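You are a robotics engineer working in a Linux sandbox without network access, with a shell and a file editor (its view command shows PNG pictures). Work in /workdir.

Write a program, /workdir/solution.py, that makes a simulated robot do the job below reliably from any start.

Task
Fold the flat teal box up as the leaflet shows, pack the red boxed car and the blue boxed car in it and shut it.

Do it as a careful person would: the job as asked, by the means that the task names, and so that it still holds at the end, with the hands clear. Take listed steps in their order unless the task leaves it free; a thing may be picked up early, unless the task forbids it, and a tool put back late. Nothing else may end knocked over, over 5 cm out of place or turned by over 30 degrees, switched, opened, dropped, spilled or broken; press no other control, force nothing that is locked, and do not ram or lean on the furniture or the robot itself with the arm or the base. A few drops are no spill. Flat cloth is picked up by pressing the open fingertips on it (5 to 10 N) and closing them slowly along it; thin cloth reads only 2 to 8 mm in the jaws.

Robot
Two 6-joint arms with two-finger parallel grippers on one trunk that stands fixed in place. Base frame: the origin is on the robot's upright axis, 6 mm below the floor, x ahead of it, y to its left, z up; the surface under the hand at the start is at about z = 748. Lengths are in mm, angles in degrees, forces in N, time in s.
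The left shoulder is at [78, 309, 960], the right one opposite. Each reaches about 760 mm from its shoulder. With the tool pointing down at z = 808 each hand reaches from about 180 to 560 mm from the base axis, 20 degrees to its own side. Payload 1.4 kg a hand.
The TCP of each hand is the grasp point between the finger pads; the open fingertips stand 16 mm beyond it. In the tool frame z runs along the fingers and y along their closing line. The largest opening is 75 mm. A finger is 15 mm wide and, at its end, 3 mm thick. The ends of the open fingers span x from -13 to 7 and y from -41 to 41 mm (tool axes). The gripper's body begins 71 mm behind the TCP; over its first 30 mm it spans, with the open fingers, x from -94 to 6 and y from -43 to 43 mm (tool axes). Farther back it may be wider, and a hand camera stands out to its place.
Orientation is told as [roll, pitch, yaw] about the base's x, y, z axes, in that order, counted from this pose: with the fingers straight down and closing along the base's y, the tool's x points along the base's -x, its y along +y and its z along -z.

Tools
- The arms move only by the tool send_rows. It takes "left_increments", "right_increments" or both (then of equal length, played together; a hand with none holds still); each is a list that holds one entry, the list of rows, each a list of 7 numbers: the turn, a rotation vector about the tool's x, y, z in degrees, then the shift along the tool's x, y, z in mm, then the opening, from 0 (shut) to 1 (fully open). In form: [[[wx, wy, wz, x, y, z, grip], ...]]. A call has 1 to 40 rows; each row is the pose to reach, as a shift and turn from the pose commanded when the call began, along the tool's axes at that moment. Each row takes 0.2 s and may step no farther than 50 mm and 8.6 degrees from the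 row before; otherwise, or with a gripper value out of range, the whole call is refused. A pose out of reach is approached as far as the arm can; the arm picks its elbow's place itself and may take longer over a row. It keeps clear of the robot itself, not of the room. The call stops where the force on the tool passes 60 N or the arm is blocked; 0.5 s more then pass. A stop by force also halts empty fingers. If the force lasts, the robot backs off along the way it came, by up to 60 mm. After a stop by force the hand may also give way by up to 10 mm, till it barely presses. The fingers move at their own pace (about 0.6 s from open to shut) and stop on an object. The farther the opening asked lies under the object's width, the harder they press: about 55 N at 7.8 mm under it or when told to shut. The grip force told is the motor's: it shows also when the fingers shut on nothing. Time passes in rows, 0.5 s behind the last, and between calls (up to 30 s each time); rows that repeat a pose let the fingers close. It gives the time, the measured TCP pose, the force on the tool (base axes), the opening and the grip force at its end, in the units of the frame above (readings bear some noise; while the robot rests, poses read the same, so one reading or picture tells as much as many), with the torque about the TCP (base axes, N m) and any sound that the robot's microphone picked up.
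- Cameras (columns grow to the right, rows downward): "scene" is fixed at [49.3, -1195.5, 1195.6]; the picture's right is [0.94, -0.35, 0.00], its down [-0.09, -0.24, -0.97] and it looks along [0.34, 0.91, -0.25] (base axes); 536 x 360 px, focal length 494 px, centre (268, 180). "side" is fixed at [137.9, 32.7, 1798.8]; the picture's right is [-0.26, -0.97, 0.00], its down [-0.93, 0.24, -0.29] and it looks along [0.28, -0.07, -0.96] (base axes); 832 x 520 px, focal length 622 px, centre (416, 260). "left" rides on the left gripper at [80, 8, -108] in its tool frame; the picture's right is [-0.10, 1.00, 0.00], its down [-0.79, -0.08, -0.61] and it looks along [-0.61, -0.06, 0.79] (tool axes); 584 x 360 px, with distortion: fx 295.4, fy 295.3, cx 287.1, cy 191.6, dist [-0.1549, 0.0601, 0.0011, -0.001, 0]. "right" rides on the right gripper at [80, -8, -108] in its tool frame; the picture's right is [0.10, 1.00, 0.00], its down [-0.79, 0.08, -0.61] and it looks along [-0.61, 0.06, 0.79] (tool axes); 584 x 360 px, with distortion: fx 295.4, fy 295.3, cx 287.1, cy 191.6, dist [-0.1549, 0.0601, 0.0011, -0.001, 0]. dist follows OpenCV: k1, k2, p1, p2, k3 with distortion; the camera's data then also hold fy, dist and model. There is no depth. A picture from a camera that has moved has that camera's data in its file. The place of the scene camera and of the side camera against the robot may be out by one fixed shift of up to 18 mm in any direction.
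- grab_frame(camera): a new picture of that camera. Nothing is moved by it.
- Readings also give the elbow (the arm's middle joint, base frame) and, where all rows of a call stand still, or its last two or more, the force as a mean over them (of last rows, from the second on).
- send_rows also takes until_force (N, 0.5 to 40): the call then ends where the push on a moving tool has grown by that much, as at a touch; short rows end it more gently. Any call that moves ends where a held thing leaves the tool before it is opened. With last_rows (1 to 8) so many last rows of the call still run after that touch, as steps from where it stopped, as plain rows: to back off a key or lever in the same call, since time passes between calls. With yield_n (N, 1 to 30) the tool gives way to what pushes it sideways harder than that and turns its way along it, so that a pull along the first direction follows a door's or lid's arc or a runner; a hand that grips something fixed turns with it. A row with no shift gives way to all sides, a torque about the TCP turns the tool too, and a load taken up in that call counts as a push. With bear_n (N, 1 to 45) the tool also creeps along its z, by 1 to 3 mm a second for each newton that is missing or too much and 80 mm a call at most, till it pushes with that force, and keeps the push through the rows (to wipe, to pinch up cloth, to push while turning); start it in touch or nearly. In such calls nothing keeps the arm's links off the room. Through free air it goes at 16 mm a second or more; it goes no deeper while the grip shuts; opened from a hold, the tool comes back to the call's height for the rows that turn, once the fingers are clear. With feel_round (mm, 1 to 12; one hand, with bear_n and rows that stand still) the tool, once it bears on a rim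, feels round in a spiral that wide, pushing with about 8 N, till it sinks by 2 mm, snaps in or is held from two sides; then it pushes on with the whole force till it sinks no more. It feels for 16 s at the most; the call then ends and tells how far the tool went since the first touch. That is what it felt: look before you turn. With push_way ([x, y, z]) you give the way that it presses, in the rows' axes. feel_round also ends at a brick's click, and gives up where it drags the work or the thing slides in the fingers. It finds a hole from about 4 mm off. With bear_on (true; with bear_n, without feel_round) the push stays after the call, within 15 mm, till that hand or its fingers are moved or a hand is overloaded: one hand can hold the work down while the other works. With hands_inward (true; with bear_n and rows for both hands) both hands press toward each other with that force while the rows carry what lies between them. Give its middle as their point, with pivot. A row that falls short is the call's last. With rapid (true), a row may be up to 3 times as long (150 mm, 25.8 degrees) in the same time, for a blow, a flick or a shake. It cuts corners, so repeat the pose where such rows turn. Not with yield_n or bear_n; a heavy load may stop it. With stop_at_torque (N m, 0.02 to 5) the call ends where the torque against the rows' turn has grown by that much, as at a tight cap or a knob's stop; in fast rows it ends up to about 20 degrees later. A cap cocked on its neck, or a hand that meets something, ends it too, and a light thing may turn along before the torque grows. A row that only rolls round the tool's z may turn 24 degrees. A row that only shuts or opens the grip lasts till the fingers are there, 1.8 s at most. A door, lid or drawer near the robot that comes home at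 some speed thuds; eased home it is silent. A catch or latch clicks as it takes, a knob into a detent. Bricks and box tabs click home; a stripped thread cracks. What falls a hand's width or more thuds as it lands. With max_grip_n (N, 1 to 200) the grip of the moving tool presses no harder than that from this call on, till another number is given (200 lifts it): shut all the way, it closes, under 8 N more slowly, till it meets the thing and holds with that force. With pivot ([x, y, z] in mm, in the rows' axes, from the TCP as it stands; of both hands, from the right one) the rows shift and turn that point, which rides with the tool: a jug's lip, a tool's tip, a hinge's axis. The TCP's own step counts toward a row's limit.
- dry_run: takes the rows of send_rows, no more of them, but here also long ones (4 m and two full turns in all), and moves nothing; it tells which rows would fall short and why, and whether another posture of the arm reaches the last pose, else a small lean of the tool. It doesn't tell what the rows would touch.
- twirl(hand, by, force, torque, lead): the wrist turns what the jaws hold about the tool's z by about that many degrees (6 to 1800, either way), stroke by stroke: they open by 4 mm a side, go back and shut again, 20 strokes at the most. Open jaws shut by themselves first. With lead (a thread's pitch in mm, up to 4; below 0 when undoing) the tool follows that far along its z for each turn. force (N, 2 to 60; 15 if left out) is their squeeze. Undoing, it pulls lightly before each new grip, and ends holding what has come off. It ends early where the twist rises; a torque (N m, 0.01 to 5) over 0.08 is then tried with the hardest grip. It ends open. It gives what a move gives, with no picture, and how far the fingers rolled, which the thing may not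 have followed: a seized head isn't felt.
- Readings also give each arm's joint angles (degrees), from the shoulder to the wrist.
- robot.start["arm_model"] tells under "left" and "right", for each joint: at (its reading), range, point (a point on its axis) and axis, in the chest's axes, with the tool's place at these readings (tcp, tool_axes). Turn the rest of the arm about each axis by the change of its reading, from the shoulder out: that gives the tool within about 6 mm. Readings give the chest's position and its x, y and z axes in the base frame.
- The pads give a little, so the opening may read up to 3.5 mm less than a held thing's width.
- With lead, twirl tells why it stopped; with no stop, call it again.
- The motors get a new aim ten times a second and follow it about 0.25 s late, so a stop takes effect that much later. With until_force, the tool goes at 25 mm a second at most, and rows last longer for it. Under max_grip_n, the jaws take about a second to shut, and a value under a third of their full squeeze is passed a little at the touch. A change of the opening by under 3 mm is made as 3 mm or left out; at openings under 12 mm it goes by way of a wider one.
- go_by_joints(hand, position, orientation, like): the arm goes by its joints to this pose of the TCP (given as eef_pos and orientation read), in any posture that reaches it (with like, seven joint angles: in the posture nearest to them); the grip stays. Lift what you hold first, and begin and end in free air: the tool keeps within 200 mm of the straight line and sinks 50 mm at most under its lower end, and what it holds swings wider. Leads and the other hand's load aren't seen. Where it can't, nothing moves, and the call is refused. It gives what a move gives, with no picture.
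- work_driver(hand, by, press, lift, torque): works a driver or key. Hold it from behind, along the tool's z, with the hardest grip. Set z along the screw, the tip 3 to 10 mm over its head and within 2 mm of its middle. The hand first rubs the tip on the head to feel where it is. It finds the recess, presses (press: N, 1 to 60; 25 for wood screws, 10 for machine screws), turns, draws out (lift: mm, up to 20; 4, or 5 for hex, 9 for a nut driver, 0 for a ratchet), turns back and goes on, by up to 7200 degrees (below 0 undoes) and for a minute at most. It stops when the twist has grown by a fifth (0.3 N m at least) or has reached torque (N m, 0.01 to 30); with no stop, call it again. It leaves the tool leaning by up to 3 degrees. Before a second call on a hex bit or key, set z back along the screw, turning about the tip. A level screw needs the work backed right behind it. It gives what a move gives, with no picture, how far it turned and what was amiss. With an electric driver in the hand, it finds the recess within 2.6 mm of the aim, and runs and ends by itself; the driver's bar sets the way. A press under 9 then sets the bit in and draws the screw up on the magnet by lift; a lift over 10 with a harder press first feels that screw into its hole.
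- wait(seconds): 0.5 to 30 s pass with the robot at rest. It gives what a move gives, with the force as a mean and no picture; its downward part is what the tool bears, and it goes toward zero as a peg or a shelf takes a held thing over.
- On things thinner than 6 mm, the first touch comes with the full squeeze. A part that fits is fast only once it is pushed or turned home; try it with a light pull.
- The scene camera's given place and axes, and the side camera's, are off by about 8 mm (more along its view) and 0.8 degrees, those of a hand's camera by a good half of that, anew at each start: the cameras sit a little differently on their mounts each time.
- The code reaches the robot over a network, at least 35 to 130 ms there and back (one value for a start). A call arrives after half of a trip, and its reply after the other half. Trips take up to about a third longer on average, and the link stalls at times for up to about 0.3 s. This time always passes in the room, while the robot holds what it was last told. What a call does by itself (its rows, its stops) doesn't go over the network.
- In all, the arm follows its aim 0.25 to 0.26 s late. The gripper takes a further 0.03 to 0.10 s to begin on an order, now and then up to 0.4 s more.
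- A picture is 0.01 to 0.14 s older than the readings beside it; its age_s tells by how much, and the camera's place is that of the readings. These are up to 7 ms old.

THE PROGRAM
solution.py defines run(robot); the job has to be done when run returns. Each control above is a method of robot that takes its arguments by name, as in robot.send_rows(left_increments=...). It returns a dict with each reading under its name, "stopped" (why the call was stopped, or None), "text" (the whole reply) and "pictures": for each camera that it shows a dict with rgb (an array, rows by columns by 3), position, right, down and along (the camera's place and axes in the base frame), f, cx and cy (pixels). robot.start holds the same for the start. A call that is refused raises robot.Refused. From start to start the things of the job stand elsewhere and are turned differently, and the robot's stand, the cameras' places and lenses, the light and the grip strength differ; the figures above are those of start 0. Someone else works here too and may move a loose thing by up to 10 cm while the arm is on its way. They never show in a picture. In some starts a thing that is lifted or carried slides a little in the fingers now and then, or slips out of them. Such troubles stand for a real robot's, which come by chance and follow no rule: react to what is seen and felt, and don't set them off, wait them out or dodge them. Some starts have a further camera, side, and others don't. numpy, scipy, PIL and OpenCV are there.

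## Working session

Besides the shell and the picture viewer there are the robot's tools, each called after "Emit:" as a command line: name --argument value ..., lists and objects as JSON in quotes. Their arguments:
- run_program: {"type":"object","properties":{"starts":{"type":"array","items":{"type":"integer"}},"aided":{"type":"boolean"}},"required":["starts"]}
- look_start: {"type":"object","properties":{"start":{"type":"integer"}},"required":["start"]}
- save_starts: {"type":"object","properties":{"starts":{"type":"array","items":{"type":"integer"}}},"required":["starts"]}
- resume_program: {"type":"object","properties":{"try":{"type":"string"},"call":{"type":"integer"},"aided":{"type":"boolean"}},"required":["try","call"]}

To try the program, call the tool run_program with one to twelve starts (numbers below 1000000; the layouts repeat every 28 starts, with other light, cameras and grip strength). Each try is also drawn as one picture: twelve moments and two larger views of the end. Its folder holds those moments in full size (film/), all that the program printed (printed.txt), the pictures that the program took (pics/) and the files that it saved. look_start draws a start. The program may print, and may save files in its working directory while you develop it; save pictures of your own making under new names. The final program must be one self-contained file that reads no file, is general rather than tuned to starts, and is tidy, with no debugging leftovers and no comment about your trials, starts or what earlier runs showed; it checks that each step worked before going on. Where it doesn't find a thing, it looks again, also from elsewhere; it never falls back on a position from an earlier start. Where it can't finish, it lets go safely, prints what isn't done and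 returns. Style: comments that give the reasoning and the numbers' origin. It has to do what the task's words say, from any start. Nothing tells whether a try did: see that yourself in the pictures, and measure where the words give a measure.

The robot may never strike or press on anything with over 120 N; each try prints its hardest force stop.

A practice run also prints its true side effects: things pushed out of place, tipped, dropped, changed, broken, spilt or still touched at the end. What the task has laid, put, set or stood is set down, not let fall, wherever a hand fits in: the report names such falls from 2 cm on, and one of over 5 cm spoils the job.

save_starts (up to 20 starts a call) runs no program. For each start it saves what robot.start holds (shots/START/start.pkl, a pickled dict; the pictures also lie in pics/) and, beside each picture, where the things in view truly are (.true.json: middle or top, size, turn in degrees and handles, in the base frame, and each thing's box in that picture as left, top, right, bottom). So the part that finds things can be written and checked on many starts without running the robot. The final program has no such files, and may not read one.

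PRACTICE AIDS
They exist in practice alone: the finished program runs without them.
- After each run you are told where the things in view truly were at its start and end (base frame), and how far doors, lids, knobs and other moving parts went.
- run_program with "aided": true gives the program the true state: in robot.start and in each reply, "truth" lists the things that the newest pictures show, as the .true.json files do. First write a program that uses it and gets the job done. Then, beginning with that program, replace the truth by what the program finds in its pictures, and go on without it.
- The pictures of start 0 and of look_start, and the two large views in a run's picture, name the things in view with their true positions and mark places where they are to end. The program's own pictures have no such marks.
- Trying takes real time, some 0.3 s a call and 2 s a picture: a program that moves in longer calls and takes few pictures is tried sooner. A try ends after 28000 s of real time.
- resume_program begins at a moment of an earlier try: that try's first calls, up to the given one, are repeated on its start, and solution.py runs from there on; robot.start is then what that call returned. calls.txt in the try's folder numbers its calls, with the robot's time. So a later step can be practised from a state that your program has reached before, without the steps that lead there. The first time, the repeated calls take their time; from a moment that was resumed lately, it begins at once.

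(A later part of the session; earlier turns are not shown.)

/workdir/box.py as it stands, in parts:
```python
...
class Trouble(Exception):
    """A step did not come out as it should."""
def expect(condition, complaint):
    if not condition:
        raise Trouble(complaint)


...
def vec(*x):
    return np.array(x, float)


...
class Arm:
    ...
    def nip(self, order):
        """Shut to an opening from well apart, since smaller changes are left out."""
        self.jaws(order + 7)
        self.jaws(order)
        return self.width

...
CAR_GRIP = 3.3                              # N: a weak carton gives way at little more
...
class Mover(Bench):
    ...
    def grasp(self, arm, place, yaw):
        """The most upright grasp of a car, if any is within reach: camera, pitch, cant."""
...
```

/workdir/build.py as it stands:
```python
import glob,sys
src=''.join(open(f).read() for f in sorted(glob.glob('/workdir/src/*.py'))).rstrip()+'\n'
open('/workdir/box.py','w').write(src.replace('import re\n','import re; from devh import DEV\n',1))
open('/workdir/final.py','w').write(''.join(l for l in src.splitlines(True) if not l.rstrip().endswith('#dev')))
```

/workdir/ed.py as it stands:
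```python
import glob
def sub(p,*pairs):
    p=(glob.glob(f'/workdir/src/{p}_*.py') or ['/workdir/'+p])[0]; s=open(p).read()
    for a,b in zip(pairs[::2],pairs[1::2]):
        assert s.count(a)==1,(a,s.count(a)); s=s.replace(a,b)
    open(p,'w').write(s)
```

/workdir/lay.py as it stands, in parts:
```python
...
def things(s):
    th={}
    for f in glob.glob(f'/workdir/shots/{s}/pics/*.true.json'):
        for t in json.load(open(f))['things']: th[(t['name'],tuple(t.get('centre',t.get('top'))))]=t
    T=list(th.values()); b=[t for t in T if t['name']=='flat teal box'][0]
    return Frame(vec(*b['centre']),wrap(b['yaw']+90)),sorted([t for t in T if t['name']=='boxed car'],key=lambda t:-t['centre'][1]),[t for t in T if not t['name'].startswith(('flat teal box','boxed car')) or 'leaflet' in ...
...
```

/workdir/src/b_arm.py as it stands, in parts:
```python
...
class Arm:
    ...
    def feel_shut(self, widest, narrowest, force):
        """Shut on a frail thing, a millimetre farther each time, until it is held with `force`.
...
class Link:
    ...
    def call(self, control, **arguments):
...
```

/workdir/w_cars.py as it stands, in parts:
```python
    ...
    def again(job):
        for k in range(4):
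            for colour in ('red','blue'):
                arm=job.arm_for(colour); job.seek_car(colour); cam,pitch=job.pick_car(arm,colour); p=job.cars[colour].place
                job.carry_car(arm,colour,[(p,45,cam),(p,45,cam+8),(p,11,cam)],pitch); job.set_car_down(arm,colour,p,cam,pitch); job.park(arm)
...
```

```bash
cd /workdir && python - <<'EOF'
from ed import sub
sub('b','''            if order is None or self.squeeze > 0.25:
                free = self.nip(width + 2)
                order = next((o for o in free + vec(.58, .44) if self.nip(o) < free + 0.5), free + 0.3) - 2
''','''            if order is None or self.squeeze > 0.35:
                free = self.nip(width + 2)
                order = free + 0.25
                for more in (0.25, 0.12, 0.06):
                    order += more * (self.nip(order + more) < free + 0.5)
                order -= 2.05
''','''        width, order = widest, None
        while self.squeeze < force:
            expect(width > narrowest, 'nothing is between the fingers')
''','''        order = None
        for _ in range(18):
''','''def feel_shut(self, widest, narrowest, force):''','''def feel_shut(self, width, force):''',
'''            DEV.say('nip', round(order, 2), width, self.squeeze)  #dev
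''','''            DEV.say('nip', round(order, 2), width, self.squeeze)  #dev
            if self.squeeze > force:
                return
        raise Trouble('nothing is between the fingers')

    @property
    def holding(self):
        return self.squeeze > 0.8 and self.width > 1
''','''        while any(todo.values()):
            self.call(''','''        holding = [arm for arm in self.arms if arm.holding]
        while any(todo.values()):
            self.call(''','''            # A row that the robot itself misses by next to nothing is tried again.
            stops += 1
            expect(stops < 4 and row and 'short by 0.0 mm' in why, why)
''','''            # Go on where a row was missed by next to nothing, or the hands still hold what they held.
            harmless = 'short by 0.0 mm' in why or 'held thing' in why and all(arm.holding for arm in holding)
            stops += 1
            expect(stops < 5 and row and harmless, why)
''')
sub('h','''41 + 0.3 * abs(grasp[2]), 26, CAR_GRIP)             #''','''41 + 0.3 * abs(grasp[2]), CAR_GRIP)    #''',
'''expect(arm.squeeze > 0.8, f'the''','''expect(arm.holding, f'the''','''arm is self.carrier and arm.squeeze > 0.8''','''arm is self.carrier and arm.holding''','CAR_GRIP = 3.3 ','CAR_GRIP = 3.4 ')
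EOF
python build.py; cat src/i_*.py src/j_*.py
```

```text
# ------------------------------------------------------------------ folding

# Strokes that fold an ear.  At each angle of the ear: the camera's heading, the
# lean and its heading, and the fingertips' place along and up the ear.
EAR_STROKES = {
    'right front ear': ((0, 270, 20, 270, 36, 23), (145, 270, 20, 270, 36, 23)),
    'left front ear': ((0, 265, 18, 135, 45, 15), (45, 262, 22, 135, 45, 15),
                       (110, 226, 8, 135, 45, 22), (140, 213, 8, 135, 45, 22)),
    'right back ear': ((0, 175, 22, -25, 38, 20), (168, 200, 22, 15, 38, 20)),
    'left back ear': ((0, 200, 22, -5, 38, 20), (168, 185, 22, -25, 38, 20)),
}
# N that pin the card while a panel is still flat, and once it is up.  Fingers
# grip card with about a third of their push, and lifting a flat panel takes 5 N.
PRESS = 46, 29
# Ways to bite a flat panel's edge: the shove toward the crease and the grip, as parts of
# the press.  Slippery fingers need a hard shove, a slippery table a light one.
BITES = (0.13, 0.45), (0.28, 0.58), (0.02, 0.58), (0.2, 0.5), (0.07, 0.44)
STROKES = 20                                # on slippery card the bite holds only now and then
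ROLL = ('front wall', 'wall top', 'inner wall')
ROLL_LINE = 25                              # v of the hand that rolls the front
# Angles of the wall's top, of the inner wall and of the hand, as the front is pushed over and then drawn down.
BENDS = (7, 5, 28), (19, 11, 36), (32, 13, 36), (45, 15, 36), (60, 16, 30), (74, 17, 22)
DRAWS = (50, 15, 48), (62, 16, 38), (74, 17, 27), (82, 25, 15), (82, 42, 8), (82, 61, -4)


def rolling_tool(pitch):
    """Jaws across the front wall, the wrist leaning by `pitch` away from the tray."""
    return turn(V * -pitch) @ tool(270, np.interp(pitch, (20, 36), (15, 8)), 90)


def on_inner_wall(angles, reach=32):
    return Shape(dict(zip(ROLL, angles))).spot('inner wall', reach, ROLL_LINE, -1.2)


class Folder(Mover):
    bites = BITES
    curled = False                          # whether the front's top crease has been bent

    def hold_down(self, arm, u, v):
        """Press the floor to the table with shut fingers."""
        R, spot = tool(180, 22, 90 * arm.sign), vec(u, v, CARD)
        self.hover(arm, spot + Z * 72, R, 0)
        arm.go(arm.at(spot + Z * 7, R), step=15)
        arm.go(arm.at(spot, R), arm.at(spot, R, force=-Z * 18), step=5)

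    def lift_off(self, arm):
        eased = arm.aim._replace(wrench=np.zeros(6))
        arm.go(eased, eased._replace(p=eased.p + Z * 80), step=20)

    def stance(self, name, leans):
        """The most upright way for a hand to straddle a side wall's crease, if any.
        It may lean toward its camera only: the other way the fingertips don't bite."""
        panel, arms = PANELS[name], self.arms if name == 'right wall' else self.arms[::-1]
        for lean, along, camera, arm in product(leans, (0, -20, 20, -40, 40), (180, 0), arms):
            arm.frame, R = self.frame, tool(camera, lean, camera)
            spot = panel.out * (panel.hinge - 25) + U * along + Z * CARD
            if arm.can_reach(arm.at(spot + panel.out * 25 + Z * 68, R), elbow=46, *(
                    arm.at(spot, turn(panel.axis * tilt) @ R, 65, -panel.out, -Z * force)
                    for tilt, force in ((-4, 0), (0, PRESS[0]), (12, PRESS[0]), (38, PRESS[1])))):
                return arm, name, along, R

    def crease(self, arm, name, along, R, peak, enough, tilt=38):
        """One stroke that folds up a panel beside one that lies on the table.
        Returns True instead if the panel already stands high enough."""
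        panel = PANELS[name]
        hinge = panel.out * panel.hinge + abs(panel.axis) * along + Z * CARD
        tried, before = name in self.unsure, self.frame.to_base(hinge)
        self.hover(arm, hinge + Z * 68, R)
        if self.angles[name] > enough:
            return True
        if tried and self.angles[name] < 5:
            self.change_bite(norm(self.frame.to_base(hinge) - before) > 7)
        self.straddle(arm, name, hinge, R, peak, np.interp(self.angles[name], (25, 45), (tilt, 26)))
        return False

    def change_bite(self, slid):
        """Go on to the next way to bite.  If the box slid, leave out shoves as hard as the last."""
        last, *others = self.bites
        self.bites = [bite for bite in others + [last] if not slid or bite[0] < max(last[0], 0.1)]
        DEV.say('bites', self.bites)  #dev

    def raise_side_wall(self, name):
        busy = None
        for _ in range(STROKES):
            stance = self.stance(name, (0, 10, 20))
            expect(stance, f'the {name} is out of reach')
            DEV.say('stance', stance[0].name, stance[1:3], stance[3][:, 0], stance[3][:, 2])  #dev
            if stance[0] is not busy:
                busy = stance[0]
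                self.park(self.other(busy))
            if self.crease(*stance, 135, 58):
                return self.park(busy)
        raise Trouble(f'the {name} does not stay up')

    def straddle(self, arm, name, hinge, R, peak, tilt):
        """One finger stands on the card inside the crease; the other bites the
        panel's edge and lifts it as the hand tilts.  Once the panel is steep
        enough, shutting the jaws bends it over."""
        panel, start = PANELS[name], self.angles[name]
        inside = min(panel.length + 7, 70 - panel.length * cos(start))
        level = -2.7                        # at this tilt the outer finger is down on the table
        hard, light = np.interp(start, (6, 24), PRESS), PRESS[1]
        inward, grip = self.bites[0] if start < 15 else BITES[0]

        def rise(a):
            """The panel's angle to the line between the fingertips."""
            return np.degrees(np.arcsin(min(0.97, sin(start) + inside / panel.length * sin(a - level))))

        def span(a):
            return inside * cos(a) + panel.length * cos(rise(a)) + CARD / 2 * sin(rise(a))

        def pose(a, gap, force=0, bite=0, shove=0, height=0):
            return arm.at(hinge - panel.out * inside + Z * height, turn(panel.axis * a) @ R, gap,
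                          -panel.out, -(Z + panel.out * shove) * force, max(gap - bite, 0))

        def lifting(a):
            # A tilted wrist gives way so far that the full press would count as blocked.
            return pose(a, span(a) - 1, np.interp(a, (9, 30), (hard, light)), 11,
                        np.interp(rise(a), (25, 45), (inward, 0)))

        wide, near = min(OPEN, span(level) + 12), span(level)
        arm.go(pose(level - 1, wide, height=13), step=15, rest=1)
        arm.trim()
        # A shove lets the table's friction take over part of the bite from the inner finger.
        arm.go(pose(level - 1, wide), pose(level - 1, wide, 4), pose(level, wide, hard, 0, inward / 2),
               pose(level, near, hard, 13, inward / 2), step=6, rest=4, grip=grip * hard)
        DEV.note('shut', arm, -panel.out)  #dev
        self.worked(name, tilt + rise(tilt))
        arm.go(pose(level, near, hard, 13, inward), *map(lifting, sweep(level, 20, 3.3)))
        DEV.note('broken', arm, -panel.out)  #dev
        arm.go(*map(lifting, sweep(20, tilt, 3.3)), rest=1, grip=0.46 * light)
        DEV.note(f'top {rise(tilt) + tilt:.0f} {span(tilt):.0f}', arm, -panel.out)  #dev
        if rise(tilt) > 60:
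            # The outer finger pushes on the panel's edge at first, later with its tip on the face.
            gap = min(inside * cos(tilt) + panel.length * cos(peak - tilt) + CARD / 2 if peak < tilt + 90 else OPEN,
                      (inside * sin(peak) + CARD / 2) / sin(peak - tilt))
            self.worked(name, peak)
            arm.go(*(pose(tilt, g, light, 4) for g in sweep(arm.width, gap, 4)), rest=2, grip=18)
            DEV.note(f'over {gap:.0f}', arm, -panel.out)  #dev
        wide = np.clip(arm.width + 18, 58, OPEN)
        arm.go(*(pose(tilt, arm.width + t * (wide - arm.width), light * (1 - t)) for t in sweep(0, 1, 0.13)),
               pose(tilt - 12, wide, height=22), pose(tilt - 20, wide, height=50), step=15)
        DEV.note('open', arm, -panel.out)  #dev

    def overbend_left_wall(self):
        """No hand is free for the left wall while the front is rolled, so it
        has to stand upright by itself: press it nearly flat."""
        arm, peak = self.left, 160

        def push(angle, share=1, down=0):
            point, normal = Shape({'left wall': angle}).spot('left wall', 34, 0, -1.5)
            # Past 133 degrees the ears scrape on their neighbours.
            force = normal * np.interp(angle, (65, 133, 140, 150, 160), (0, 4.5, 9, 15, 16)) * share - Z * down
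            return point, tool(180, np.interp(angle, (30, 120, 170), (45, 28, 15)), 90), 0, None, force

        for _ in range(3):
            first = min(45, self.angles['left wall'] - 20)
            point, R = push(first)[:2]
            self.hover(arm, point + Z * 65, R, 0)
            if self.angles['left wall'] > 80:
                return
            self.hold_down(self.right, 0, -25)
            arm.go(*(arm.at(*push(angle)) for angle in np.r_[first, sweep(first, peak, 5.1)]), step=12, rest=1)
            for down in range(2, 13, 2):
                DEV.note('peak', arm)  #dev
                if arm.tip()[2] < 17.5:
                    break
                arm.go(arm.at(*push(peak, 1, down)), rest=1)
            self.worked('left wall', peak)
            for name in ('left front ear', 'left back ear'):
                self.angles[name] = -35
                self.loose[name] = self.unsure[name] = (-60, 5)
            point, R = push(60)[:2]
            arm.go(*(arm.at(*push(angle, 0.5)) for angle in range(peak, 59, -8)), arm.at(point + Z * 65, R), step=12)
            self.lift_off(self.right)
            DEV.note('free')  #dev
        raise Trouble('the left wall does not stay upright')

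    def fold_ear(self, arm, name, enough, helper=None):
        """Push an ear round with the side of the shut fingers."""
        side, stroke = name.split()[0], np.array(EAR_STROKES[name])
        wall, sign, peak = side + ' wall', 1 if side == 'left' else -1, stroke[-1, 0]

        def push(angle, share=1, clear=0):
            camera, lean, toward, reach, height = (np.interp(angle, stroke[:, 0], row) for row in stroke.T[1:])
            R = tool(camera, lean, toward)
            point, normal = Shape({wall: self.angles[wall], name: angle}).touch(
                name, reach, sign * (PANELS[wall].hinge + height), R)
            return point - normal * clear, R, 0, None, normal * share * (0.7 + max(angle, 0) / 140)

        for _ in range(4):
            point, R = push(min(self.angles[name], 70), 0, 9)[:2]
            self.hover(arm, point + Z * 55, R, 0)
            if self.angles[name] > enough:
                return
            if helper:
                self.hold_down(helper, 25, 15)
            first = self.angles[name]
            point, R = push(first, 0, 9)[:2]
            arm.go(arm.at(point + Z * 45, R), arm.at(point, R), step=12)
            self.worked(name, peak)
            arm.go(*(arm.at(*push(angle)) for angle in sweep(first, peak, 8)), rest=2)
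            DEV.note(f'ear {push(peak)[0]}', arm)  #dev
            free = self.angles[name] - 18
            point, R = push(free)[:2]
            arm.go(*(arm.at(*push(angle, 0)) for angle in sweep(peak, free, 10)), arm.at(point + Z * 55, R), step=15)
            if helper:
                self.lift_off(helper)
                self.park(helper)
            DEV.note('free')  #dev
            peak = min(peak + 6, 174)
        raise Trouble(f'the {name} does not stay folded')

    def raise_front_wall(self):
        """Tip the tray, get a finger under the front and lift it.  The right
        hand keeps its wall leaning out until the front wall has the ears."""
        left, right = self.arms
        self.hover(left, vec(-178, ROLL_LINE, 65), rolling_tool(25), 0)
        right.go(right.at(*wall_hold(80)), right.at(*tipped(wall_hold(80), 69, 15)), step=6, swing=3, rest=1)
        DEV.note('tipped', right)  #dev
        left.go(*(left.at((u, ROLL_LINE, z), rolling_tool(pitch))
                  for u, z, pitch in ((-170, 35, 30), (-162, 17, 36), (-139, 16, 36))), step=10, rest=1)
        DEV.note('under', left)  #dev
        right.go(right.at(*wall_hold(80), force=-Z * 2), step=4, swing=2, rest=1)
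        DEV.note('down', right)  #dev
        self.worked('front wall', 85)
        poses, top, inner = [], self.angles['wall top'], self.angles['inner wall']
        for angle, pitch in ((25, 36), (45, 34), (70, 28)):
            point, normal = on_inner_wall((angle, top + 3, inner + 2), 25)
            poses.append(left.at(point, rolling_tool(pitch), force=normal * 2))
        left.go(*poses, step=6, rest=1)
        right.go(right.at(*wall_hold(94), force=-Z * 5), swing=3, rest=1)
        DEV.note('upright', left)  #dev
        self.angles.update({'right wall': 92, 'wall top': top + 6, 'inner wall': inner + 6,
                            'left front ear': 84, 'right front ear': 88})
        # The right wrist yields to its wall's spring, which shifts the box by this much.
        left.frame = Frame(left.frame.to_base((5, 3, 0)), left.frame.yaw - 2)
        self.frame = self.on_table(*left.frame.origin[:2], left.frame.yaw)

    def gather_front_wall(self):
        """Push up a front that was curled before and has sunk back."""
        left, right = self.arms
        self.hover(left, vec(-165, ROLL_LINE, 90), rolling_tool(25), 50)
        left.go(*(left.at((u, ROLL_LINE, 26), rolling_tool(pitch), 50, -U, U * push)
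                  for u, pitch, push in ((-170, 30, 0), (-130, 42, 0), (-88, 48, 1))), step=7, rest=1)
        right.go(right.at(*wall_hold(94), force=-Z * 5), swing=3, rest=1)
        DEV.note('gathered', left, -U)  #dev

    def bend_wall_top(self):
        """Push the upright front over, along an arc about its top crease.
        Returns the force that this takes."""
        left, right = self.arms
        holds, force = [(right, right.aim)], 2.5
        for top, inner, pitch in BENDS:
            point = on_inner_wall((90, top, inner))[0]
            way = on_inner_wall((90, top - 8, inner))[1]    # the card trails, and the finger must not slide down it
            force = left.shove(point, way, rolling_tool(pitch), force, 10, 46, U, holds)
            expect(force > 1 and norm((left.tip(U) - point)[::2]) < 13, 'the front wall does not bend over')
            self.worked('wall top', top)
            self.curled = top > 50
        return force

    def roll_inner_wall(self):
        """Bend the top over, then take both walls between the fingers and
        draw the inner one down."""
        arm = self.left
        if self.curled:
            self.gather_front_wall()
            force, draws = 2, DRAWS
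        else:
            self.raise_front_wall()
            force, draws = self.bend_wall_top(), DRAWS[3:]
        self.worked('inner wall', 122)
        # With the rear finger held against the front wall, the other cannot slide off.
< truncated lines 275-295 >
...h the tabs over their slots, a press on the wall's top drives them
        in.  The sloping backs of the fingers lie across it, so they can't miss."""
        left, right = self.arms
        self.unpinch(right, wall_hold(92))
        right.frame = self.frame
        R, spot, way = tool(180, 35, -16), vec(-77, -55, 43), U * 0.1 - Z
        right.go(right.at(spot + (20, -10, 30), R), right.at(spot + Z * 16, R), rest=2)
        right.go(right.at(spot, R), right.at(spot, R, force=way * 6), step=6, rest=1)
        DEV.note('on', right)  #dev
        right.go(right.at(spot, R, force=way * 22), rest=1)
        DEV.note('pressed', right)  #dev
        # The pinch holds the inner wall up.  Pinched anew, it drags the tabs into the slots.
        for opening in (12.5, 0, 12.5, 0):
            left.jaws(opening, rest=2)
            DEV.note('anew', left)  #dev
        left.go(left.at((-65, ROLL_LINE, 21), rolling_tool(0)))
        left.jaws(24, rest=1)
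        DEV.note('let go', right)  #dev
        right.go(right.at(spot + Z * 2, R), right.at(spot + Z * 16, R), right.at(spot + (25, -10, 45), R))
        DEV.note('locked', right)  #dev
        left.go(left.at(FRONT_HOLD[0] - FRONT_HOLD[1][:, 2] * 65, FRONT_HOLD[1], 24), step=20)
        self.park(left)
        for v in (-10, 25, -35):
            R, spot = tool(180, 44), vec(-77, v, 43)
            right.go(right.at(spot + Z * 35, R), right.at(spot + Z * 14, R), rest=1)
            right.go(right.at(spot, R), right.at(spot, R, force=-Z * 28), step=6, rest=2)
            DEV.note('home', right)  #dev
            right.go(right.at(spot, R), right.at(spot + Z * 16, R), right.at(spot + (25, 0, 45), R))
            if self.link.clicks > 1:
                break
        DEV.note('off', right)  #dev
        right.go(right.at((130, -130, 130), tool(240, 10, 0), OPEN))
        expect(self.link.clicks > 1, 'the tabs did not click home')
        for name in ROLL + SIDE_WALLS + ('left front ear', 'right front ear'):
            self.angles[name] = 90
            self.loose.pop(name, None)
            self.unsure.pop(name, None)


# ------------------------------------------------------------------ the lid

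def on_lid(back, lid, reach):
    return Shape({'back wall': back, 'lid': lid}).spot('lid', reach, 0, -2.2)


def on_flap(lid, flap):
    return Shape({'back wall': 90, 'lid': lid, 'flap': flap}).spot('flap', 19, 0, -2.2)[0]


LID_TOOL, FLAP_TOOL = tool(270, 33, 0), tool(270, 22, 130)
STOP_TOOL = tool(330, 38, 152)              # against the front wall, leaning clear of the flap's arc
BACK_FACE = 71.5                            # u of a fingertip against the upright back wall
CREASE_MOMENT = 120                         # N mm that bend a long crease


class Job(Folder):
    def push_lid(self, back, lid, reach, lean, share=1.0, gap=0, extra=NOTHING):
        point, normal = on_lid(back, lid, reach)
        return self.right.at(point, tool(270, lean, 0), gap, -U if gap else None,
                             normal * share * CREASE_MOMENT / reach + extra)

    def raise_back_wall(self):
        """Tip the tray, get a finger under the lid and push it up.  The back
        wall sinks again to about 35 degrees, which leaves the tray open."""
        left, right = self.arms
        self.hover(right, vec(262, 0, 75), tool(270, 20, 0), 0)
        left.go(left.at(*tipped(FRONT_HOLD, -70.5, 14)), swing=3, rest=1)
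        DEV.note('tipped', left)  #dev
        right.go(right.at((255, 0, 25), tool(270, 36, 0)), right.at((215, 0, 15), tool(270, 42, 0)), step=10, rest=1)
        left.go(left.at(*FRONT_HOLD, force=-Z * 6), swing=3, rest=1)
        DEV.note('down', right)  #dev
        self.worked('back wall', 76)
        right.go(*(self.push_lid(back, 8, reach, lean, 0.8)
                   for back, reach, lean in ((25, 105, 42), (45, 95, 42), (70, 85, 32), (92, 75, 20))), step=10, rest=2)
        DEV.note('up', right)  #dev
        right.go(*(self.push_lid(back, 0, reach, lean, 0)
                   for back, reach, lean in ((80, 85, 28), (60, 105, 38), (36, 125, 38), (34, 155, 22))),
                 right.at((270, -20, 160), tool(270, 15, 0)), step=15)
        DEV.note('rest')  #dev

    def stand_lid_up(self):
        """Raise the back wall by the lid.  Returns how far from the lid's crease the finger ends."""
        right, back = self.right, min(self.angles['back wall'], 38)
        self.worked('back wall', 90)
        if self.angles['lid'] > 20:
            # A lid that was bent before is pushed low, or its wings would come down on the back ears.
            right.go(*(right.at((u, 0, z), LID_TOOL, 55, -U, -U * push) for u, z, push in
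                       ((175, 95, 0), (125, 56, 0), (85, 56, 1), (55, 56, 2.2), (32, 68, 1.5))), step=8, rest=1)
            DEV.note('low', right, -U)  #dev
            return 52
        right.go(self.push_lid(back - 7, 0, 150, 30, 0, 40), self.push_lid(back - 6, 0, 115, 40, 0, 40), step=15)
        right.go(self.push_lid(65, 0, 112, 34, 1, 72), self.push_lid(91, 8, 105, 25, 1, 72), step=8, rest=1)
        DEV.note('up', right, -U)  #dev
        for down in (3, 4.5, 6, 7.5, 9):    # N that slide the finger down the lid
            right.go(self.push_lid(91, 10, 52, 28, 1, 72, -Z * down), step=8, rest=1)
            reach = norm((right.tip(-U) - on_lid(90, 0, 0)[0])[::2])
            DEV.note(f'slid {reach:.0f}', right, -U)  #dev
            if reach < 57:
                break
        right.go(*(self.push_lid(91, lid, reach, 33, 1, 72, -Z * 1.5 * (lid < 35)) for lid in range(20, 63, 7)), step=8)
        return reach

    def lower_lid(self):
        """Push the lid close to its crease, so that this bends and not the back
        wall's.  The left fingers keep the box from sliding away."""
        left, right = self.arms
        self.hover(left, vec(-100, 0, 80), FLAP_TOOL, 0)
        self.hover(right, vec(280, -30, 170), tool(270, 15, 0), 72)
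        left.go(*(left.at((u, 0, z), STOP_TOOL) for u, z in ((-90, 55), (-87, 23), (-76, 23))), step=10)
        reach = self.stand_lid_up()
        self.worked('lid', 68)
        point, normal = on_lid(90, 68, reach)
        extra = normal * (right.shove(point, normal, LID_TOOL, 2.2, 6, 72, -U) - 2.2)
        expect(abs((point - right.tip(-U)) @ normal) < 6, 'the lid does not come down as it should')
        # The other finger goes behind the back wall and takes up the push on the flap.
        gap = (BACK_FACE - point[0]) / cos(33) - 1
        right.go(self.push_lid(90, 68, reach, 33, 1, gap, extra), rest=2)
        DEV.note(f'backed {extra}', right, -U)  #dev
        left.go(left.at((-98, 0, 32), STOP_TOOL), left.at((-104, 0, 80), FLAP_TOOL), step=15, rest=2)
        return reach, gap, extra

    def tuck_flap(self, reach, gap, extra):
        """Hold the flap past square while both hands lower it behind the front wall."""
        left, right = self.arms
        self.angles.update({'back wall': 90, 'lid': 64})
        self.unsure = {'lid': (45, 80)}
        self.look(left)
        start, first, force = self.angles['back wall'] + self.angles['lid'] - 90, self.angles['flap'], 4
        left.go(left.at(on_flap(start, first - 25), FLAP_TOOL), step=15, rest=1)
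        self.worked('lid', 85)
        # The lid's and the flap's angle, and the shares of their pushes.
        for lid, flap, down, share in ((start, first, 1, 0), (start, first + 15, 0.65, 0.8), (start, 108, 0.55, 1),
                                       (max(start, 66), 108, 0.6, 1), (73, 106, 0.9, 1), (79, 103, 1.3, 1),
                                       (85, 103, 1.9, 0.9)):
            guide = min(lid, 79)            # the left finger stops over the front wall
            push = force * share * vec(sin(guide), 0, -cos(guide)) - Z * (70 < lid < 80)
            counter = extra - U * force * share * 0.6
            self.link.move({left: [left.at(on_flap(guide, flap), FLAP_TOOL, force=push)],
                            right: [self.push_lid(90, lid + 68 - start, reach, 33, down, gap, counter)]},
                           step=4, rest=2)
            DEV.note(f'{lid:.0f} {flap:.0f} {force:.1f} front {right.tip(-U)} rear {right.tip(U)}', left)  #dev
            if flap > 100:                  # the distance between the hands tells the flap's angle
                lag = on_flap(guide, flap)[0] - left.tip()[0] + right.tip(U)[0] - BACK_FACE
                force = np.clip(force + lag / 5, 2, 10)
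        self.link.move({left: [left.at(on_flap(79, 103) - U * 8, FLAP_TOOL)],
                        right: [self.push_lid(90, 88, reach, 33, 1.65, gap, extra)]}, step=4, rest=1)
        DEV.note('eased')  #dev
        left.go(left.at((-100, 0, 70), FLAP_TOOL))

    def shut(self):
        right, reach = self.right, 52
        if self.angles['lid'] < 75:
            reach, gap, extra = self.lower_lid()
            self.tuck_flap(reach, gap, extra)
        else:                               # the flap is in, but not all the way
            self.hover(right, vec(70, 0, 130), tool(270, 20, 0), 70)
            right.go(self.push_lid(90, 60, reach, 25, 0, 70), step=10)
        right.go(*(self.push_lid(90, 91, reach, 25, share, 70) for share in (1.8, 2.4)), step=4, rest=2)
        DEV.note('pressed', right, -U)  #dev
        right.go(self.push_lid(90, 91, reach, 25, 0, 70), self.push_lid(90, 40, reach, 25, 0, 70),
                 right.at((150, 0, 170), tool(270, 20, 0), OPEN), step=8)
        self.park(*self.arms)
        self.check_shut()

    def check_shut(self):
        """After time to spring open, the lid still hides the cars and lies level."""
        self.link.wait(5)
        views = [self.view_from(self.left, (*self.frame.origin[:2], 115, 10, 115, 300))]
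        DEV.peek(self, self.left)  #dev
        DEV.say('cars', [round(find_car(views, c, self.frame.origin, 50).score, 2) for c in self.cars])  #dev
        self.park(self.left)
        expect(all(find_car(views, colour, self.frame.origin, 50).score < CAR_SCORE for colour in self.cars),
               'the lid has sprung open')
        self.angles.update({'back wall': 88, 'lid': 93, 'flap': 86})
        self.loose, self.unsure = {}, {}
        view = self.hover(self.right, vec(-25, -35, 105), tool(270, 18, 270))
        self.park(self.right)
        # Seen from the side, a lid that stands proud shows above the far wall.
        above = self.right.frame.to_base(np.linspace((-55, 72, 52.5), (-30, 72, 52.5), 12))
        DEV.say('proud', view.lookup(view.teal, view.pixels(above)).mean())  #dev
        expect(view.lookup(view.teal, view.pixels(above)).mean() < 0, 'the lid is not all the way down')

    def lay_out(self):
        for colour in WAITING:
            self.put_aside(colour)
        # A side wall is the handle by which the box is moved, so one is raised where the blank lies.
        for _ in range(5):
            walls = [name for name in SIDE_WALLS if self.stance(name, (0, 10))]
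            if max(map(self.angles.get, SIDE_WALLS)) > 48:
                break
            if walls:
                self.raise_side_wall(max(walls, key=self.angles.get))
            else:
                self.drag(360, 0)
        self.bring(FOR_SIDES)
        for colour in WAITING:
            self.put_aside(colour)

    def fold_sides(self):
        for name in SIDE_WALLS:
            self.bring(FOR_SIDES)
            if self.angles[name] < 55:
                self.raise_side_wall(name)
        self.bring(FOR_SIDES)
        self.overbend_left_wall()

    def fold_first_ear(self):
        self.fold_ear(self.right, 'right front ear', 62, helper=self.left)

    def fold_front(self):
        left, right = self.arms
        self.hover(right, vec(40, -100, 90), wall_hold(75)[1])
        start = self.angles['right wall']
        self.hold_at(right, wall_hold(start), FOR_FRONT)
        right.go(*(right.at(*wall_hold(angle), force=-Z * 8) for angle in sweep(start, 82, 8)), swing=4, rest=2)
        self.angles['right wall'] = 82
        if self.angles['front wall'] < 25:
            self.fold_ear(left, 'left front ear', 60)
        self.roll_inner_wall()
        self.lock_tabs()

    def fold_back_ears(self):
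        self.hold_at(self.left, FRONT_HOLD, FOR_BACK)
        self.fold_ear(self.right, 'right back ear', 84)
        self.fold_ear(self.right, 'left back ear', 84)

    def fold_wings(self):
        for name, place, R, along, peak, enough, tilt in (('right wing', FOR_WING, tool(0), 190, 174, 88, 29),
                                                          ('left wing', FOR_BACK, tool(0), 190, 174, 88, 38),
                                                          ('flap', FOR_BACK, tool(270), 0, 122, 54, 38)):
            if self.angles[name] > enough and name not in self.unsure:
                continue
            self.hold_at(self.left, FRONT_HOLD, place)
            expect(any(self.crease(self.right, name, along, R, peak, enough, tilt) for _ in range(STROKES)),
                   f'the {name} does not stay up')

    def fold_back_wall(self):
        if self.angles['back wall'] < 28:
            self.hold_at(self.left, FRONT_HOLD, FOR_BACK)
            self.raise_back_wall()
            self.carry(self.left, FRONT_HOLD, FOR_LID)
            self.unpinch(self.left, FRONT_HOLD)
        self.hover(self.left, vec(-60, 25, 95), tool(200, 10, 135))
        expect(self.angles['back wall'] > 28, 'the back wall does not stay up')

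    def pack_red(self):
        self.pack('red')
        self.park(self.left)

    def pack_blue(self):
        right = self.right
        self.park(right)
        self.pack('blue')
        right.go(right.at((30, -31, 170), tool(-20, 8, 0), OPEN), right.at((200, -31, 185), tool(270), OPEN))

    def attempt(self, step):
        """Do a step.  After any trouble let go, see how things stand, and take it up again."""
        for count in range(ATTEMPTS):
            try:
                if count and self.cars:
                    self.find_box()
                    if self.place:
                        self.bring(self.place, 1.8)
                step(self)
                return True
            except Trouble as trouble:
                print(trouble)
                DEV.trouble(trouble)  #dev
                self.let_go()
        return False


ATTEMPTS = 8
STEPS = (('find the box and the cars', Job.survey), ('lay out the work', Job.lay_out),
         ('fold the side walls', Job.fold_sides), ('fold the front ears', Job.fold_first_ear),
         ('roll and lock the front wall', Job.fold_front), ('fold the back ears', Job.fold_back_ears),
         ("fold the lid's wings and flap", Job.fold_wings), ('fold the back wall', Job.fold_back_wall),
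         ('pack the red car', Job.pack_red), ('pack the blue car', Job.pack_blue), ('shut the box', Job.shut))


def run(robot):
    job = Job(robot)
    for k, (_, step) in enumerate(STEPS):
        if not job.attempt(step):
            print('Not done:', ', '.join(what for what, _ in STEPS[k:]))
            return
    print('The box is folded, packed and shut.')
```

```bash
cd /workdir && cat src/d_*.py | head -90; sed -n 1,60p dry2.py
```

```text
# ----------------------------------------------------------- seeing the box

Fit = namedtuple('Fit', 'frame angles axes origin covariance found share seen')
# Outline of a finger: z, x of its back, its thickness (tool frame).
FINGER = ((17, -7, 3), (-20, -42, 12), (-58, -94, 29))
# How far a fit may stray from the expected tilts, yaw (degrees) and x, y, z.
CALIBRATED = vec(.3, .3, 4, 12, 12, 1.2)
UNCALIBRATED = vec(10, 10, 10, 60, 60, 60)


def sample(image, pixels):
    return map_coordinates(image, np.moveaxis(pixels, -1, 0)[::-1], order=1, mode='nearest')


class View:
    """A hand camera's picture, with the camera's place at that moment."""

    def __init__(self, arm, picture):
        self.arm, self.q, self.lens = arm, arm.q, picture
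        self.locate()
        self.rgb = picture['rgb'].astype(np.float32)
        r, g, b = np.moveaxis(cv2.GaussianBlur(self.rgb, (0, 0), 0.6), 2, 0)
        self.cyan = (g + b) / 2 - r
        # +1 on teal in any light; -1 on wood, grey and the blue car.
        teal = (self.cyan - 2.5 * np.maximum(b - 1.3 * g, 0)) / (r + g + b + 30)
        # Slits and far cut edges are too thin to lose the colour: they count by their dip.
        around = cv2.morphologyEx(self.cyan, cv2.MORPH_CLOSE, np.ones((7, 7)))
        dip = (around - self.cyan) / (abs(around) + 12)
        self.teal = np.maximum(np.minimum((teal - 0.055) / 0.045, 1) - 4 * np.maximum(dip - 0.15, 0), -1)
        self.free = self.not_robot()

    def locate(self):
        """Work out the camera's place with the arm's present calibration."""
        (p, R, _, _), (place, axes) = self.arm.chain(self.q + self.arm.offset(self.q)), self.arm.mount()
        self.eye, self.axes, self.tip = p + R @ place, R @ axes, p + TIP * R[:, 2]

    def in_lens(self, points):
        """Pixels of points in the camera's frame; far off for those out of view."""
        k1, k2, p1, p2, _ = self.lens['dist']
        depth = np.maximum(points[..., 2], 1e-3)
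        x, y = points[..., 0] / depth, points[..., 1] / depth
        rr = np.minimum(x * x + y * y, 3)
        x, y = np.clip(x, -9, 9), np.clip(y, -9, 9)
        radial = 1 + rr * (k1 + k2 * rr) + 2 * (p1 * y + p2 * x)
        return np.stack([self.lens['f'] * (x * radial + p2 * rr) + self.lens['cx'] - 0.5,
                         self.lens['fy'] * (y * radial + p1 * rr) + self.lens['cy'] - 0.5], axis=-1)

    def pixels(self, points):
        return self.in_lens((points - self.eye) @ self.axes)

    @staticmethod
    def lookup(image, pixels):
        column, row = np.moveaxis(np.rint(pixels).astype(int), -1, 0)
        return image[row.clip(0, image.shape[0] - 1), column.clip(0, image.shape[1] - 1)]

    def not_robot(self):
        free = np.zeros(self.teal.shape, np.uint8)
        free[1:300, 1:-1] = 1               # the gripper's body fills the rows below
        for arm in self.arm.link.arms:
            p, R = arm.pose()
            for s in (-1, 1):
                finger = np.array([(x, s * (arm.width / 2 + y), z) for z, back, thick in FINGER
                                   for x in (back, 7) for y in (0, thick)]) @ R.T + p
                if ((finger - self.eye) @ self.axes[:, 2]).min() > 30:
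                    cv2.fillConvexPoly(free, cv2.convexHull(self.pixels(finger).astype(np.int32)), 0)
            for centre, radius in arm.balls(arm.q + arm.offset(arm.q)) if arm is not self.arm else ():
                depth = (centre - self.eye) @ self.axes[:, 2]
                if depth > radius:
                    cv2.circle(free, self.pixels(centre).astype(int).tolist(),
                               int(1.15 * radius * self.lens['f'] / depth), 0, -1)
        return cv2.erode(free, np.ones((9, 9), np.uint8)) > 0

    def normals(self, points, ways, across):
        pixels = self.pixels(points)
        normals = (self.pixels(points + ways) - pixels)[:, ::-1] * (1, -1)
        normals *= np.sum(normals * (self.pixels(points + across) - pixels), axis=1, keepdims=True)
        return pixels, normals / (np.linalg.norm(normals, axis=1, keepdims=True) + 1e-12)

    @staticmethod
    def drops(image, pixels, normals, offsets):
        """By how much the image falls over 2 px, at offsets along the normals."""
        at = pixels[:, None] + normals[:, None] * offsets[..., None]
        return sample(image, at - normals[:, None]) - sample(image, at + normals[:, None])

    def find_edges(self, pixels, normals, reach):
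        """Offsets along the normals to where the teal ends, and which were found."""
        offsets = np.arange(-reach, reach + 0.1, 0.5)
        drops = self.drops(self.teal, pixels, normals, offsets)
        drops *= self.lookup(self.free, pixels[:, None] + normals[:, None] * offsets[:, None])
"""offline run of the job on perfect arms: reach, shelf, table, hand-hand, hand-box and hand-room clearance"""
import sys,os,pickle,traceback; sys.path.insert(0,'/workdir'); os.makedirs('/tmp/dry',exist_ok=True); os.chdir('/tmp/dry')
import geo,lay,box
from box import *
from devh import *
from scipy.spatial import cKDTree
DEV.dry=True; DEV.car=lambda *a:0; DEV.peek=lambda *a:0; rep={}; MIN={}; rows=[0,0,0]
def boxgap(job,P):
    sh=Shape(job.angles); Q=job.frame.from_base(P); best=(99,'')
    for (n,p),R,t in zip(PANELS.items(),sh.R,sh.t):
        if 'slot' in n or 'tab' in n or (p.corners@R.T+t)[:,2].max()<8: continue
        best=min(best,((((Q-t)@R)@p.normals.T-p.limits).max(1).min(),n))
    return best
def thinggap(P):
    best=(99,'')
    for t in OTHERS:
        if 'size' not in t or 'centre' not in t: continue
        d=abs(Frame(vec(*t['centre']),t['yaw']).from_base(P))-vec(*t['size'])/2; best=min(best,((np.linalg.norm(np.maximum(d,0),axis=1)+np.minimum(d.max(1),0)).min(),t['name']))
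    return best
def play(l,commands,rest=0,grip=None,loaded=False):
    st=[f for f in traceback.extract_stack() if f.filename.endswith('box.py')]; ln=' '.join(f'{f.name}:{f.lineno}' for f in st if f.name not in('go','move','travel','jaws')); trav=any(f.name=='travel' for f in st)
    N=len(next(iter(commands.values()))); rows[0]+=N+rest; rows[1]+=1
    for k in range(N):
        for a,c in commands.items(): a.sent=c[k][0]; a.q=TRUE.get(c[k][0].tobytes(),c[k][0]); a.width=max(c[k][1],HELD.get(a,0))
        if k%2 and k<N-1: continue
        C={a:geo.arm(a.name,a.q,a.width) for a in l.arms}; S={a:np.concatenate(geo.arm(a.name,a.sent,a.width)) for a in l.arms}; M={a:np.concatenate(C[a]) for a in C}
        hh=min(cKDTree(M[l.arms[0]]).query(M[l.arms[1]])[0].min(),cKDTree(S[l.arms[0]]).query(S[l.arms[1]])[0].min()+5); z=JOB.frame.origin[2]
        for a in commands:
            d=min(geo.slab(X[a]+[0,0,dz]) for X in(M,S) for dz in((731-z,751-z) if ALL else (0,))); tb=C[a][1][:,2].min()-z; m=a.margin(a.sent)
            rm=(geo.room(M[a],z),'') if ALL and not any(w in ln for w in('lay_out','pack')) else thinggap(M[a]); bx=boxgap(JOB,M[a] if trav else C[a][1]) if 'carry:' not in ln else (99,'')
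            V_={'joint':m-4,'shelf':d-10,'hands':hh-25,'table':tb-10,'room '+rm[1]:rm[0]-8,'box '+bx[1]:bx[0]-8}; bad=min(V_.values())
            for n,v in V_.items():
                if v<MIN.get(n,(99,))[0] and 'park' not in ln: MIN[n]=(round(v),ln.split()[-1]+a.name[0])
            if bad<rep.get((ln,a.name),(0,))[0]: rep[ln,a.name]=(bad,f'{ln} {a.name[0]} {k}/{N} tip{JOB.frame.from_base(a.pose()[0]+16*a.pose()[1][:,2]).round()} '+(f'q{a.sent.round()} ' if m<4 else '')+' '.join(f'{n}{v:.0f}' for n,v in V_.items() if v<0))
TRUE={}; HELD={}; jf=Arm.joints_for
def joints_for(s,pose,q=None): q,c=jf(s,pose,q); TRUE[c.tobytes()]=q; return q,c
Arm.joints_for=joints_for; Link.play=play; Arm.trim=lambda s:0; Link.wait=lambda s,t:0; Link.picture=lambda s,a:rows.__setitem__(2,rows[2]+1); box.expect=lambda c,m:0; box.View=lambda *a:0
def look(s,arm,*a,**k): arm.frame=s.frame; s.unsure={}; rows[2]+=1
Bench.look=look; box.find_car=lambda views,colour,*a:JOB.cars[colour]._replace(score=1)
cc=Mover.carry_car
def carry_car(s,arm,*a): HELD[arm]=36; cc(s,arm,*a); HELD.clear()
Mover.carry_car=carry_car
class R: pass
def go(s,stages):
    global JOB,OTHERS
    R.start=pickle.load(open(f'/workdir/shots/{s}/start.pkl','rb')); JOB=j=Job(R); j.frame,cars,OTHERS=lay.things(s); rep.clear(); j.frame=Frame(j.frame.origin-Z*1.5,j.frame.yaw)
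    j.cars={c:Car(j.on_table(*t['centre'][:2]).origin,t['yaw'],86,1) for c,t in zip(('red','blue'),cars)}; j.park(*j.arms)
    try:
        for name,f in stages: f(j)
    except Trouble as e: print(s,'TROUBLE',e,[f'{f.name}:{f.lineno}' for f in traceback.extract_tb(e.__traceback__)][1:4])
    for v in rep.values(): print(s,v[1])
if __name__=='__main__':
    ALL=len(sys.argv)<2
    if ALL: go(6,STEPS[1:]); print('rows,calls,pictures',rows,'time',rows[0]*.2+rows[1]*.6)
    elif sys.argv[1]=='full':
        for s in map(int,sys.argv[2:]): go(s,STEPS[1:])
    else:
        for s in (range(28) if sys.argv[1]=='all' else map(int,sys.argv[1:])): go(s,STEPS[1:2])
```

```bash
cd /workdir && cat lay.py; cat geo.py | head -70; python - <<'EOF'
import lay,numpy as np
for s in range(28):
    f,cars,oth=lay.things(s)
    print(s,f.origin.round(),round(f.yaw),[(np.round(t['centre'][:2]).tolist(),t['yaw']) for t in cars])
EOF
```

```text
import json,glob,numpy as np,cv2
from box import *
def things(s):
    th={}
    for f in glob.glob(f'/workdir/shots/{s}/pics/*.true.json'):
        for t in json.load(open(f))['things']: th[(t['name'],tuple(t.get('centre',t.get('top'))))]=t
    T=list(th.values()); b=[t for t in T if t['name']=='flat teal box'][0]
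    return Frame(vec(*b['centre']),wrap(b['yaw']+90)),sorted([t for t in T if t['name']=='boxed car'],key=lambda t:-t['centre'][1]),[t for t in T if not t['name'].startswith(('flat teal box','boxed car')) or 'leaflet' in t['name']]
def px(p): p=np.asarray(p,float); return np.stack([600-p[...,1],780-p[...,0]],-1).astype(np.int32)
def rect(t):
    c=vec(*t.get('centre',t.get('top'))); s=t.get('size',[10,10,10]); return Frame(c,t.get('yaw',0)).to_base([(a*s[0]/2,b*s[1]/2,0) for a,b in((1,1),(1,-1),(-1,-1),(-1,1))])
def blank(im,f,ang,col):
    sh=Shape(ang)
    for p,R,t in zip(PANELS.values(),sh.R,sh.t): cv2.polylines(im,[px(f.to_base(p.corners@R.T+t))],True,col,1)
def canvas():
    im=np.full((680,1200,3),255,np.uint8)
    for x in range(100,800,100): cv2.line(im,(0,780-x),(1200,780-x),(220,)*3); cv2.putText(im,str(x),(0,780-x),0,.4,0)
    for y in range(-500,600,100): cv2.line(im,(600-y,0),(600-y,680),(220,)*3); cv2.putText(im,str(y),(600-y,12),0,.4,0)
    return im
if __name__=='__main__':
    im=canvas()
    for s in range(28):
        f,c,o=things(s)
        for t in o:
            h=t.get('size',[0,0,0])[2]; cv2.polylines(im,[px(rect(t))],True,(0,140,255) if h>45 else (90,)*3,1)
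            p=vec(*t.get('centre',t.get('top')))
            if abs(p[1])<330 and p[0]<600: cv2.putText(im,str(s),px(p).tolist(),0,.4,(0,0,0)); print(s,t['name'],p,t.get('size'),t.get('yaw'))
        cv2.polylines(im,[px(rect(c[0]))],True,(170,170,255),1); cv2.polylines(im,[px(rect(c[1]))],True,(255,190,170),1)
    w={'left wall':85,'right wall':70,'left front ear':-35,'left back ear':-35,'right front ear':78}
    blank(im,Frame(vec(335,0,0),0),{},(0,160,0)); blank(im,Frame(vec(388,36,0),-54),w,(160,160,0)); blank(im,Frame(vec(305,70,0),-68),{**w,'front wall':90,'wall top':90,'inner wall':90,'left front ear':90},(160,0,160))
    cv2.imwrite('v/a.png',im)
from core import *
from scipy.spatial import cKDTree
ST=pickle.load(open('/workdir/shots/6/start.pkl','rb')); KK={h:Kin(ST,h) for h in('left','right')}
def tool(z,x):
    z=np.array(z,float); z/=np.linalg.norm(z); x=np.array(x,float); x-=z*(x@z); x/=np.linalg.norm(x); return np.array([x,np.cross(z,x),z]).T
def grid(*r,s=6): return np.stack(np.meshgrid(*[np.linspace(a,b,max(2,int((b-a)/s)+1)) for a,b in r]),-1).reshape(-1,3)
def cloud(h,w):
    sg=1 if h=='left' else -1; F=[]
    for z in np.arange(16,-62,-4.):
        x0=np.interp(-z,[-16,0,20,35,52],[-5,-20,-40,-55,-94]); t=np.interp(-z,[-16,0,20,40,55],[2.2,5,11,19,27])
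        for x in np.linspace(x0,6,max(2,int((6-x0)/6))):
            for s in(-1,1): F+=[(x,s*(w/2+.5),z),(x,s*min(w/2+.5+t,max(45,w/2+8)),z)]
    body=grid((-94,6),(-45,45),(-85,-62),s=10)
    cyl=[(-44.5+29*np.cos(a),29*np.sin(a),z) for a in np.linspace(0,6.28,16) for z in range(-200,-84,10)]
    cam=np.r_[grid((73,103),(8*sg-12,8*sg+12),(-135,-105),s=10),np.linspace((-15,0,-150),(80,8*sg,-130),12)]
    return np.array(F),np.r_[body,cyl,cam]
SPH=np.array([v for v in grid((-1,1),(-1,1),(-1,1),s=1) if v.any()]); SPH/=np.linalg.norm(SPH,axis=1)[:,None]
def arm(h,q,w):
    p,R,P,A=KK[h].fk(q,True); f,b=cloud(h,w)
    return f@R.T+p,np.concatenate([b@R.T+p]+[c+SPH*r for c,r in[(P[4],36),(P[4]+A[4]*32*np.sign(A[4]@(P[4]-P[3])),33),(P[3],40)]+[(P[3]+(P[2]-P[3])*t,32) for t in(.2,.4,.6,.8,1)]])
def slab(P):
    d=np.c_[P[:,0]-168,np.abs(P[:,1])-440,np.abs(P[:,2]-855)-38]; return (np.linalg.norm(np.maximum(d,0),axis=1)+np.minimum(d.max(1),0)).min()
def ik(h,p,R,q0=None):
    best=None
    for q in ([q0] if q0 is not None else [])+[np.array([np.degrees(np.arctan2(p[1]-KK[h].pt[0][1],p[0]-60)),30,90,40,90,r]) for r in(-70,70)]:
        q,e,m=KK[h].ik(p,R,q); q[5]=(q[5]+180)%360-180; m=np.minimum(q-KK[h].rng[:,0],KK[h].rng[:,1]-q).min()
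        if e>1: m=-99
        if best is None or m>best[1]: best=(q,m)
        if m>0: break
    return best
def chk(h,c,yaw,tip,R,w=0,zt=738,q0=None):
    B=rv([0,0,yaw]); Rw=B@R; p=np.array([*c,zt])+B@np.array(tip,float)-Rw@TIP
    q,m=ik(h,p,Rw,q0)
    return q,m,slab(np.concatenate(arm(h,q,w)))
def room(P,z):
    """clearance to the zones where other things stand in some layout"""
    def d(*a): a=np.array(a); return (np.linalg.norm(np.maximum(a,0),axis=0)+np.minimum(a.max(0),0)).min()
    x,y,h=P[:,0],P[:,1],P[:,2]-z
    return min(d(315-x,328-y,h-173),d(445+.6*h-x,300-abs(y),h-265),d(265-y,h-28),d(y+225,h-28),d(608+.55*h-x,h-265))
0 [366. -64. 747.] 28 [([387.0, 179.0], -87.0), ([489.0, -230.0], -131.0)]
1 [365.  24. 739.] -16 [([324.0, 232.0], -9.0), ([481.0, -252.0], -96.0)]
2 [280.  84. 733.] 16 [([374.0, 375.0], -167.0), ([282.0, -123.0], -169.0)]
3 [362.  52. 741.] 17 [([386.0, 266.0], -136.0), ([335.0, -150.0], 76.0)]
4 [339.  36. 736.] 29 [([287.0, 291.0], -170.0), ([424.0, -173.0], -78.0)]
5 [419. -65. 744.] -15 [([456.0, 181.0], -36.0), ([394.0, -236.0], -73.0)]
6 [438. -33. 737.] 7 [([379.0, 178.0], -63.0), ([303.0, -311.0], -69.0)]
7 [393. -36. 733.] -36 [([394.0, 193.0], 61.0), ([303.0, -206.0], 164.0)]
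8 [438.  54. 739.] 16 [([377.0, 239.0], 134.0), ([518.0, -223.0], -34.0)]
9 [420.  21. 739.] 15 [([446.0, 237.0], 171.0), ([377.0, -180.0], 25.0)]
10 [437.  51. 733.] 21 [([372.0, 260.0], 45.0), ([398.0, -154.0], -94.0)]
11 [431.  50. 746.] 13 [([522.0, 270.0], 51.0), ([559.0, -209.0], 80.0)]
12 [339. -14. 735.] -33 [([435.0, 141.0], 158.0), ([397.0, -258.0], -84.0)]
13 [307. -11. 739.] 25 [([397.0, 241.0], 119.0), ([343.0, -238.0], 57.0)]
14 [494. -13. 741.] -76 [([502.0, 323.0], -118.0), ([311.0, -27.0], 141.0)]
15 [441. 126. 743.] 8 [([302.0, 301.0], -27.0), ([479.0, -92.0], 3.0)]
16 [316. -48. 736.] -14 [([474.0, 129.0], -169.0), ([332.0, -304.0], 126.0)]
17 [339. -50. 749.] 6 [([398.0, 164.0], 133.0), ([265.0, -247.0], 58.0)]
18 [418.  56. 733.] 0 [([300.0, 221.0], 164.0), ([359.0, -219.0], 114.0)]
19 [308.  77. 742.] 4 [([415.0, 380.0], 46.0), ([313.0, -111.0], 173.0)]
20 [401. -14. 742.] -8 [([461.0, 234.0], 92.0), ([426.0, -188.0], 161.0)]
21 [359.  41. 740.] 33 [([333.0, 281.0], -123.0), ([581.0, -139.0], -36.0)]
22 [336. -84. 751.] 3 [([271.0, 186.0], -84.0), ([258.0, -304.0], 173.0)]
23 [390.  33. 739.] 30 [([359.0, 291.0], -158.0), ([378.0, -188.0], -164.0)]
24 [347. -73. 743.] -17 [([331.0, 243.0], 18.0), ([345.0, -285.0], -118.0)]
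25 [298.  83. 738.] -12 [([300.0, 368.0], -48.0), ([362.0, -146.0], 77.0)]
26 [357. -22. 745.] 28 [([457.0, 216.0], -52.0), ([463.0, -257.0], -145.0)]
27 [352.  36. 745.] -19 [([465.0, 217.0], -138.0), ([365.0, -216.0], 68.0)]
```

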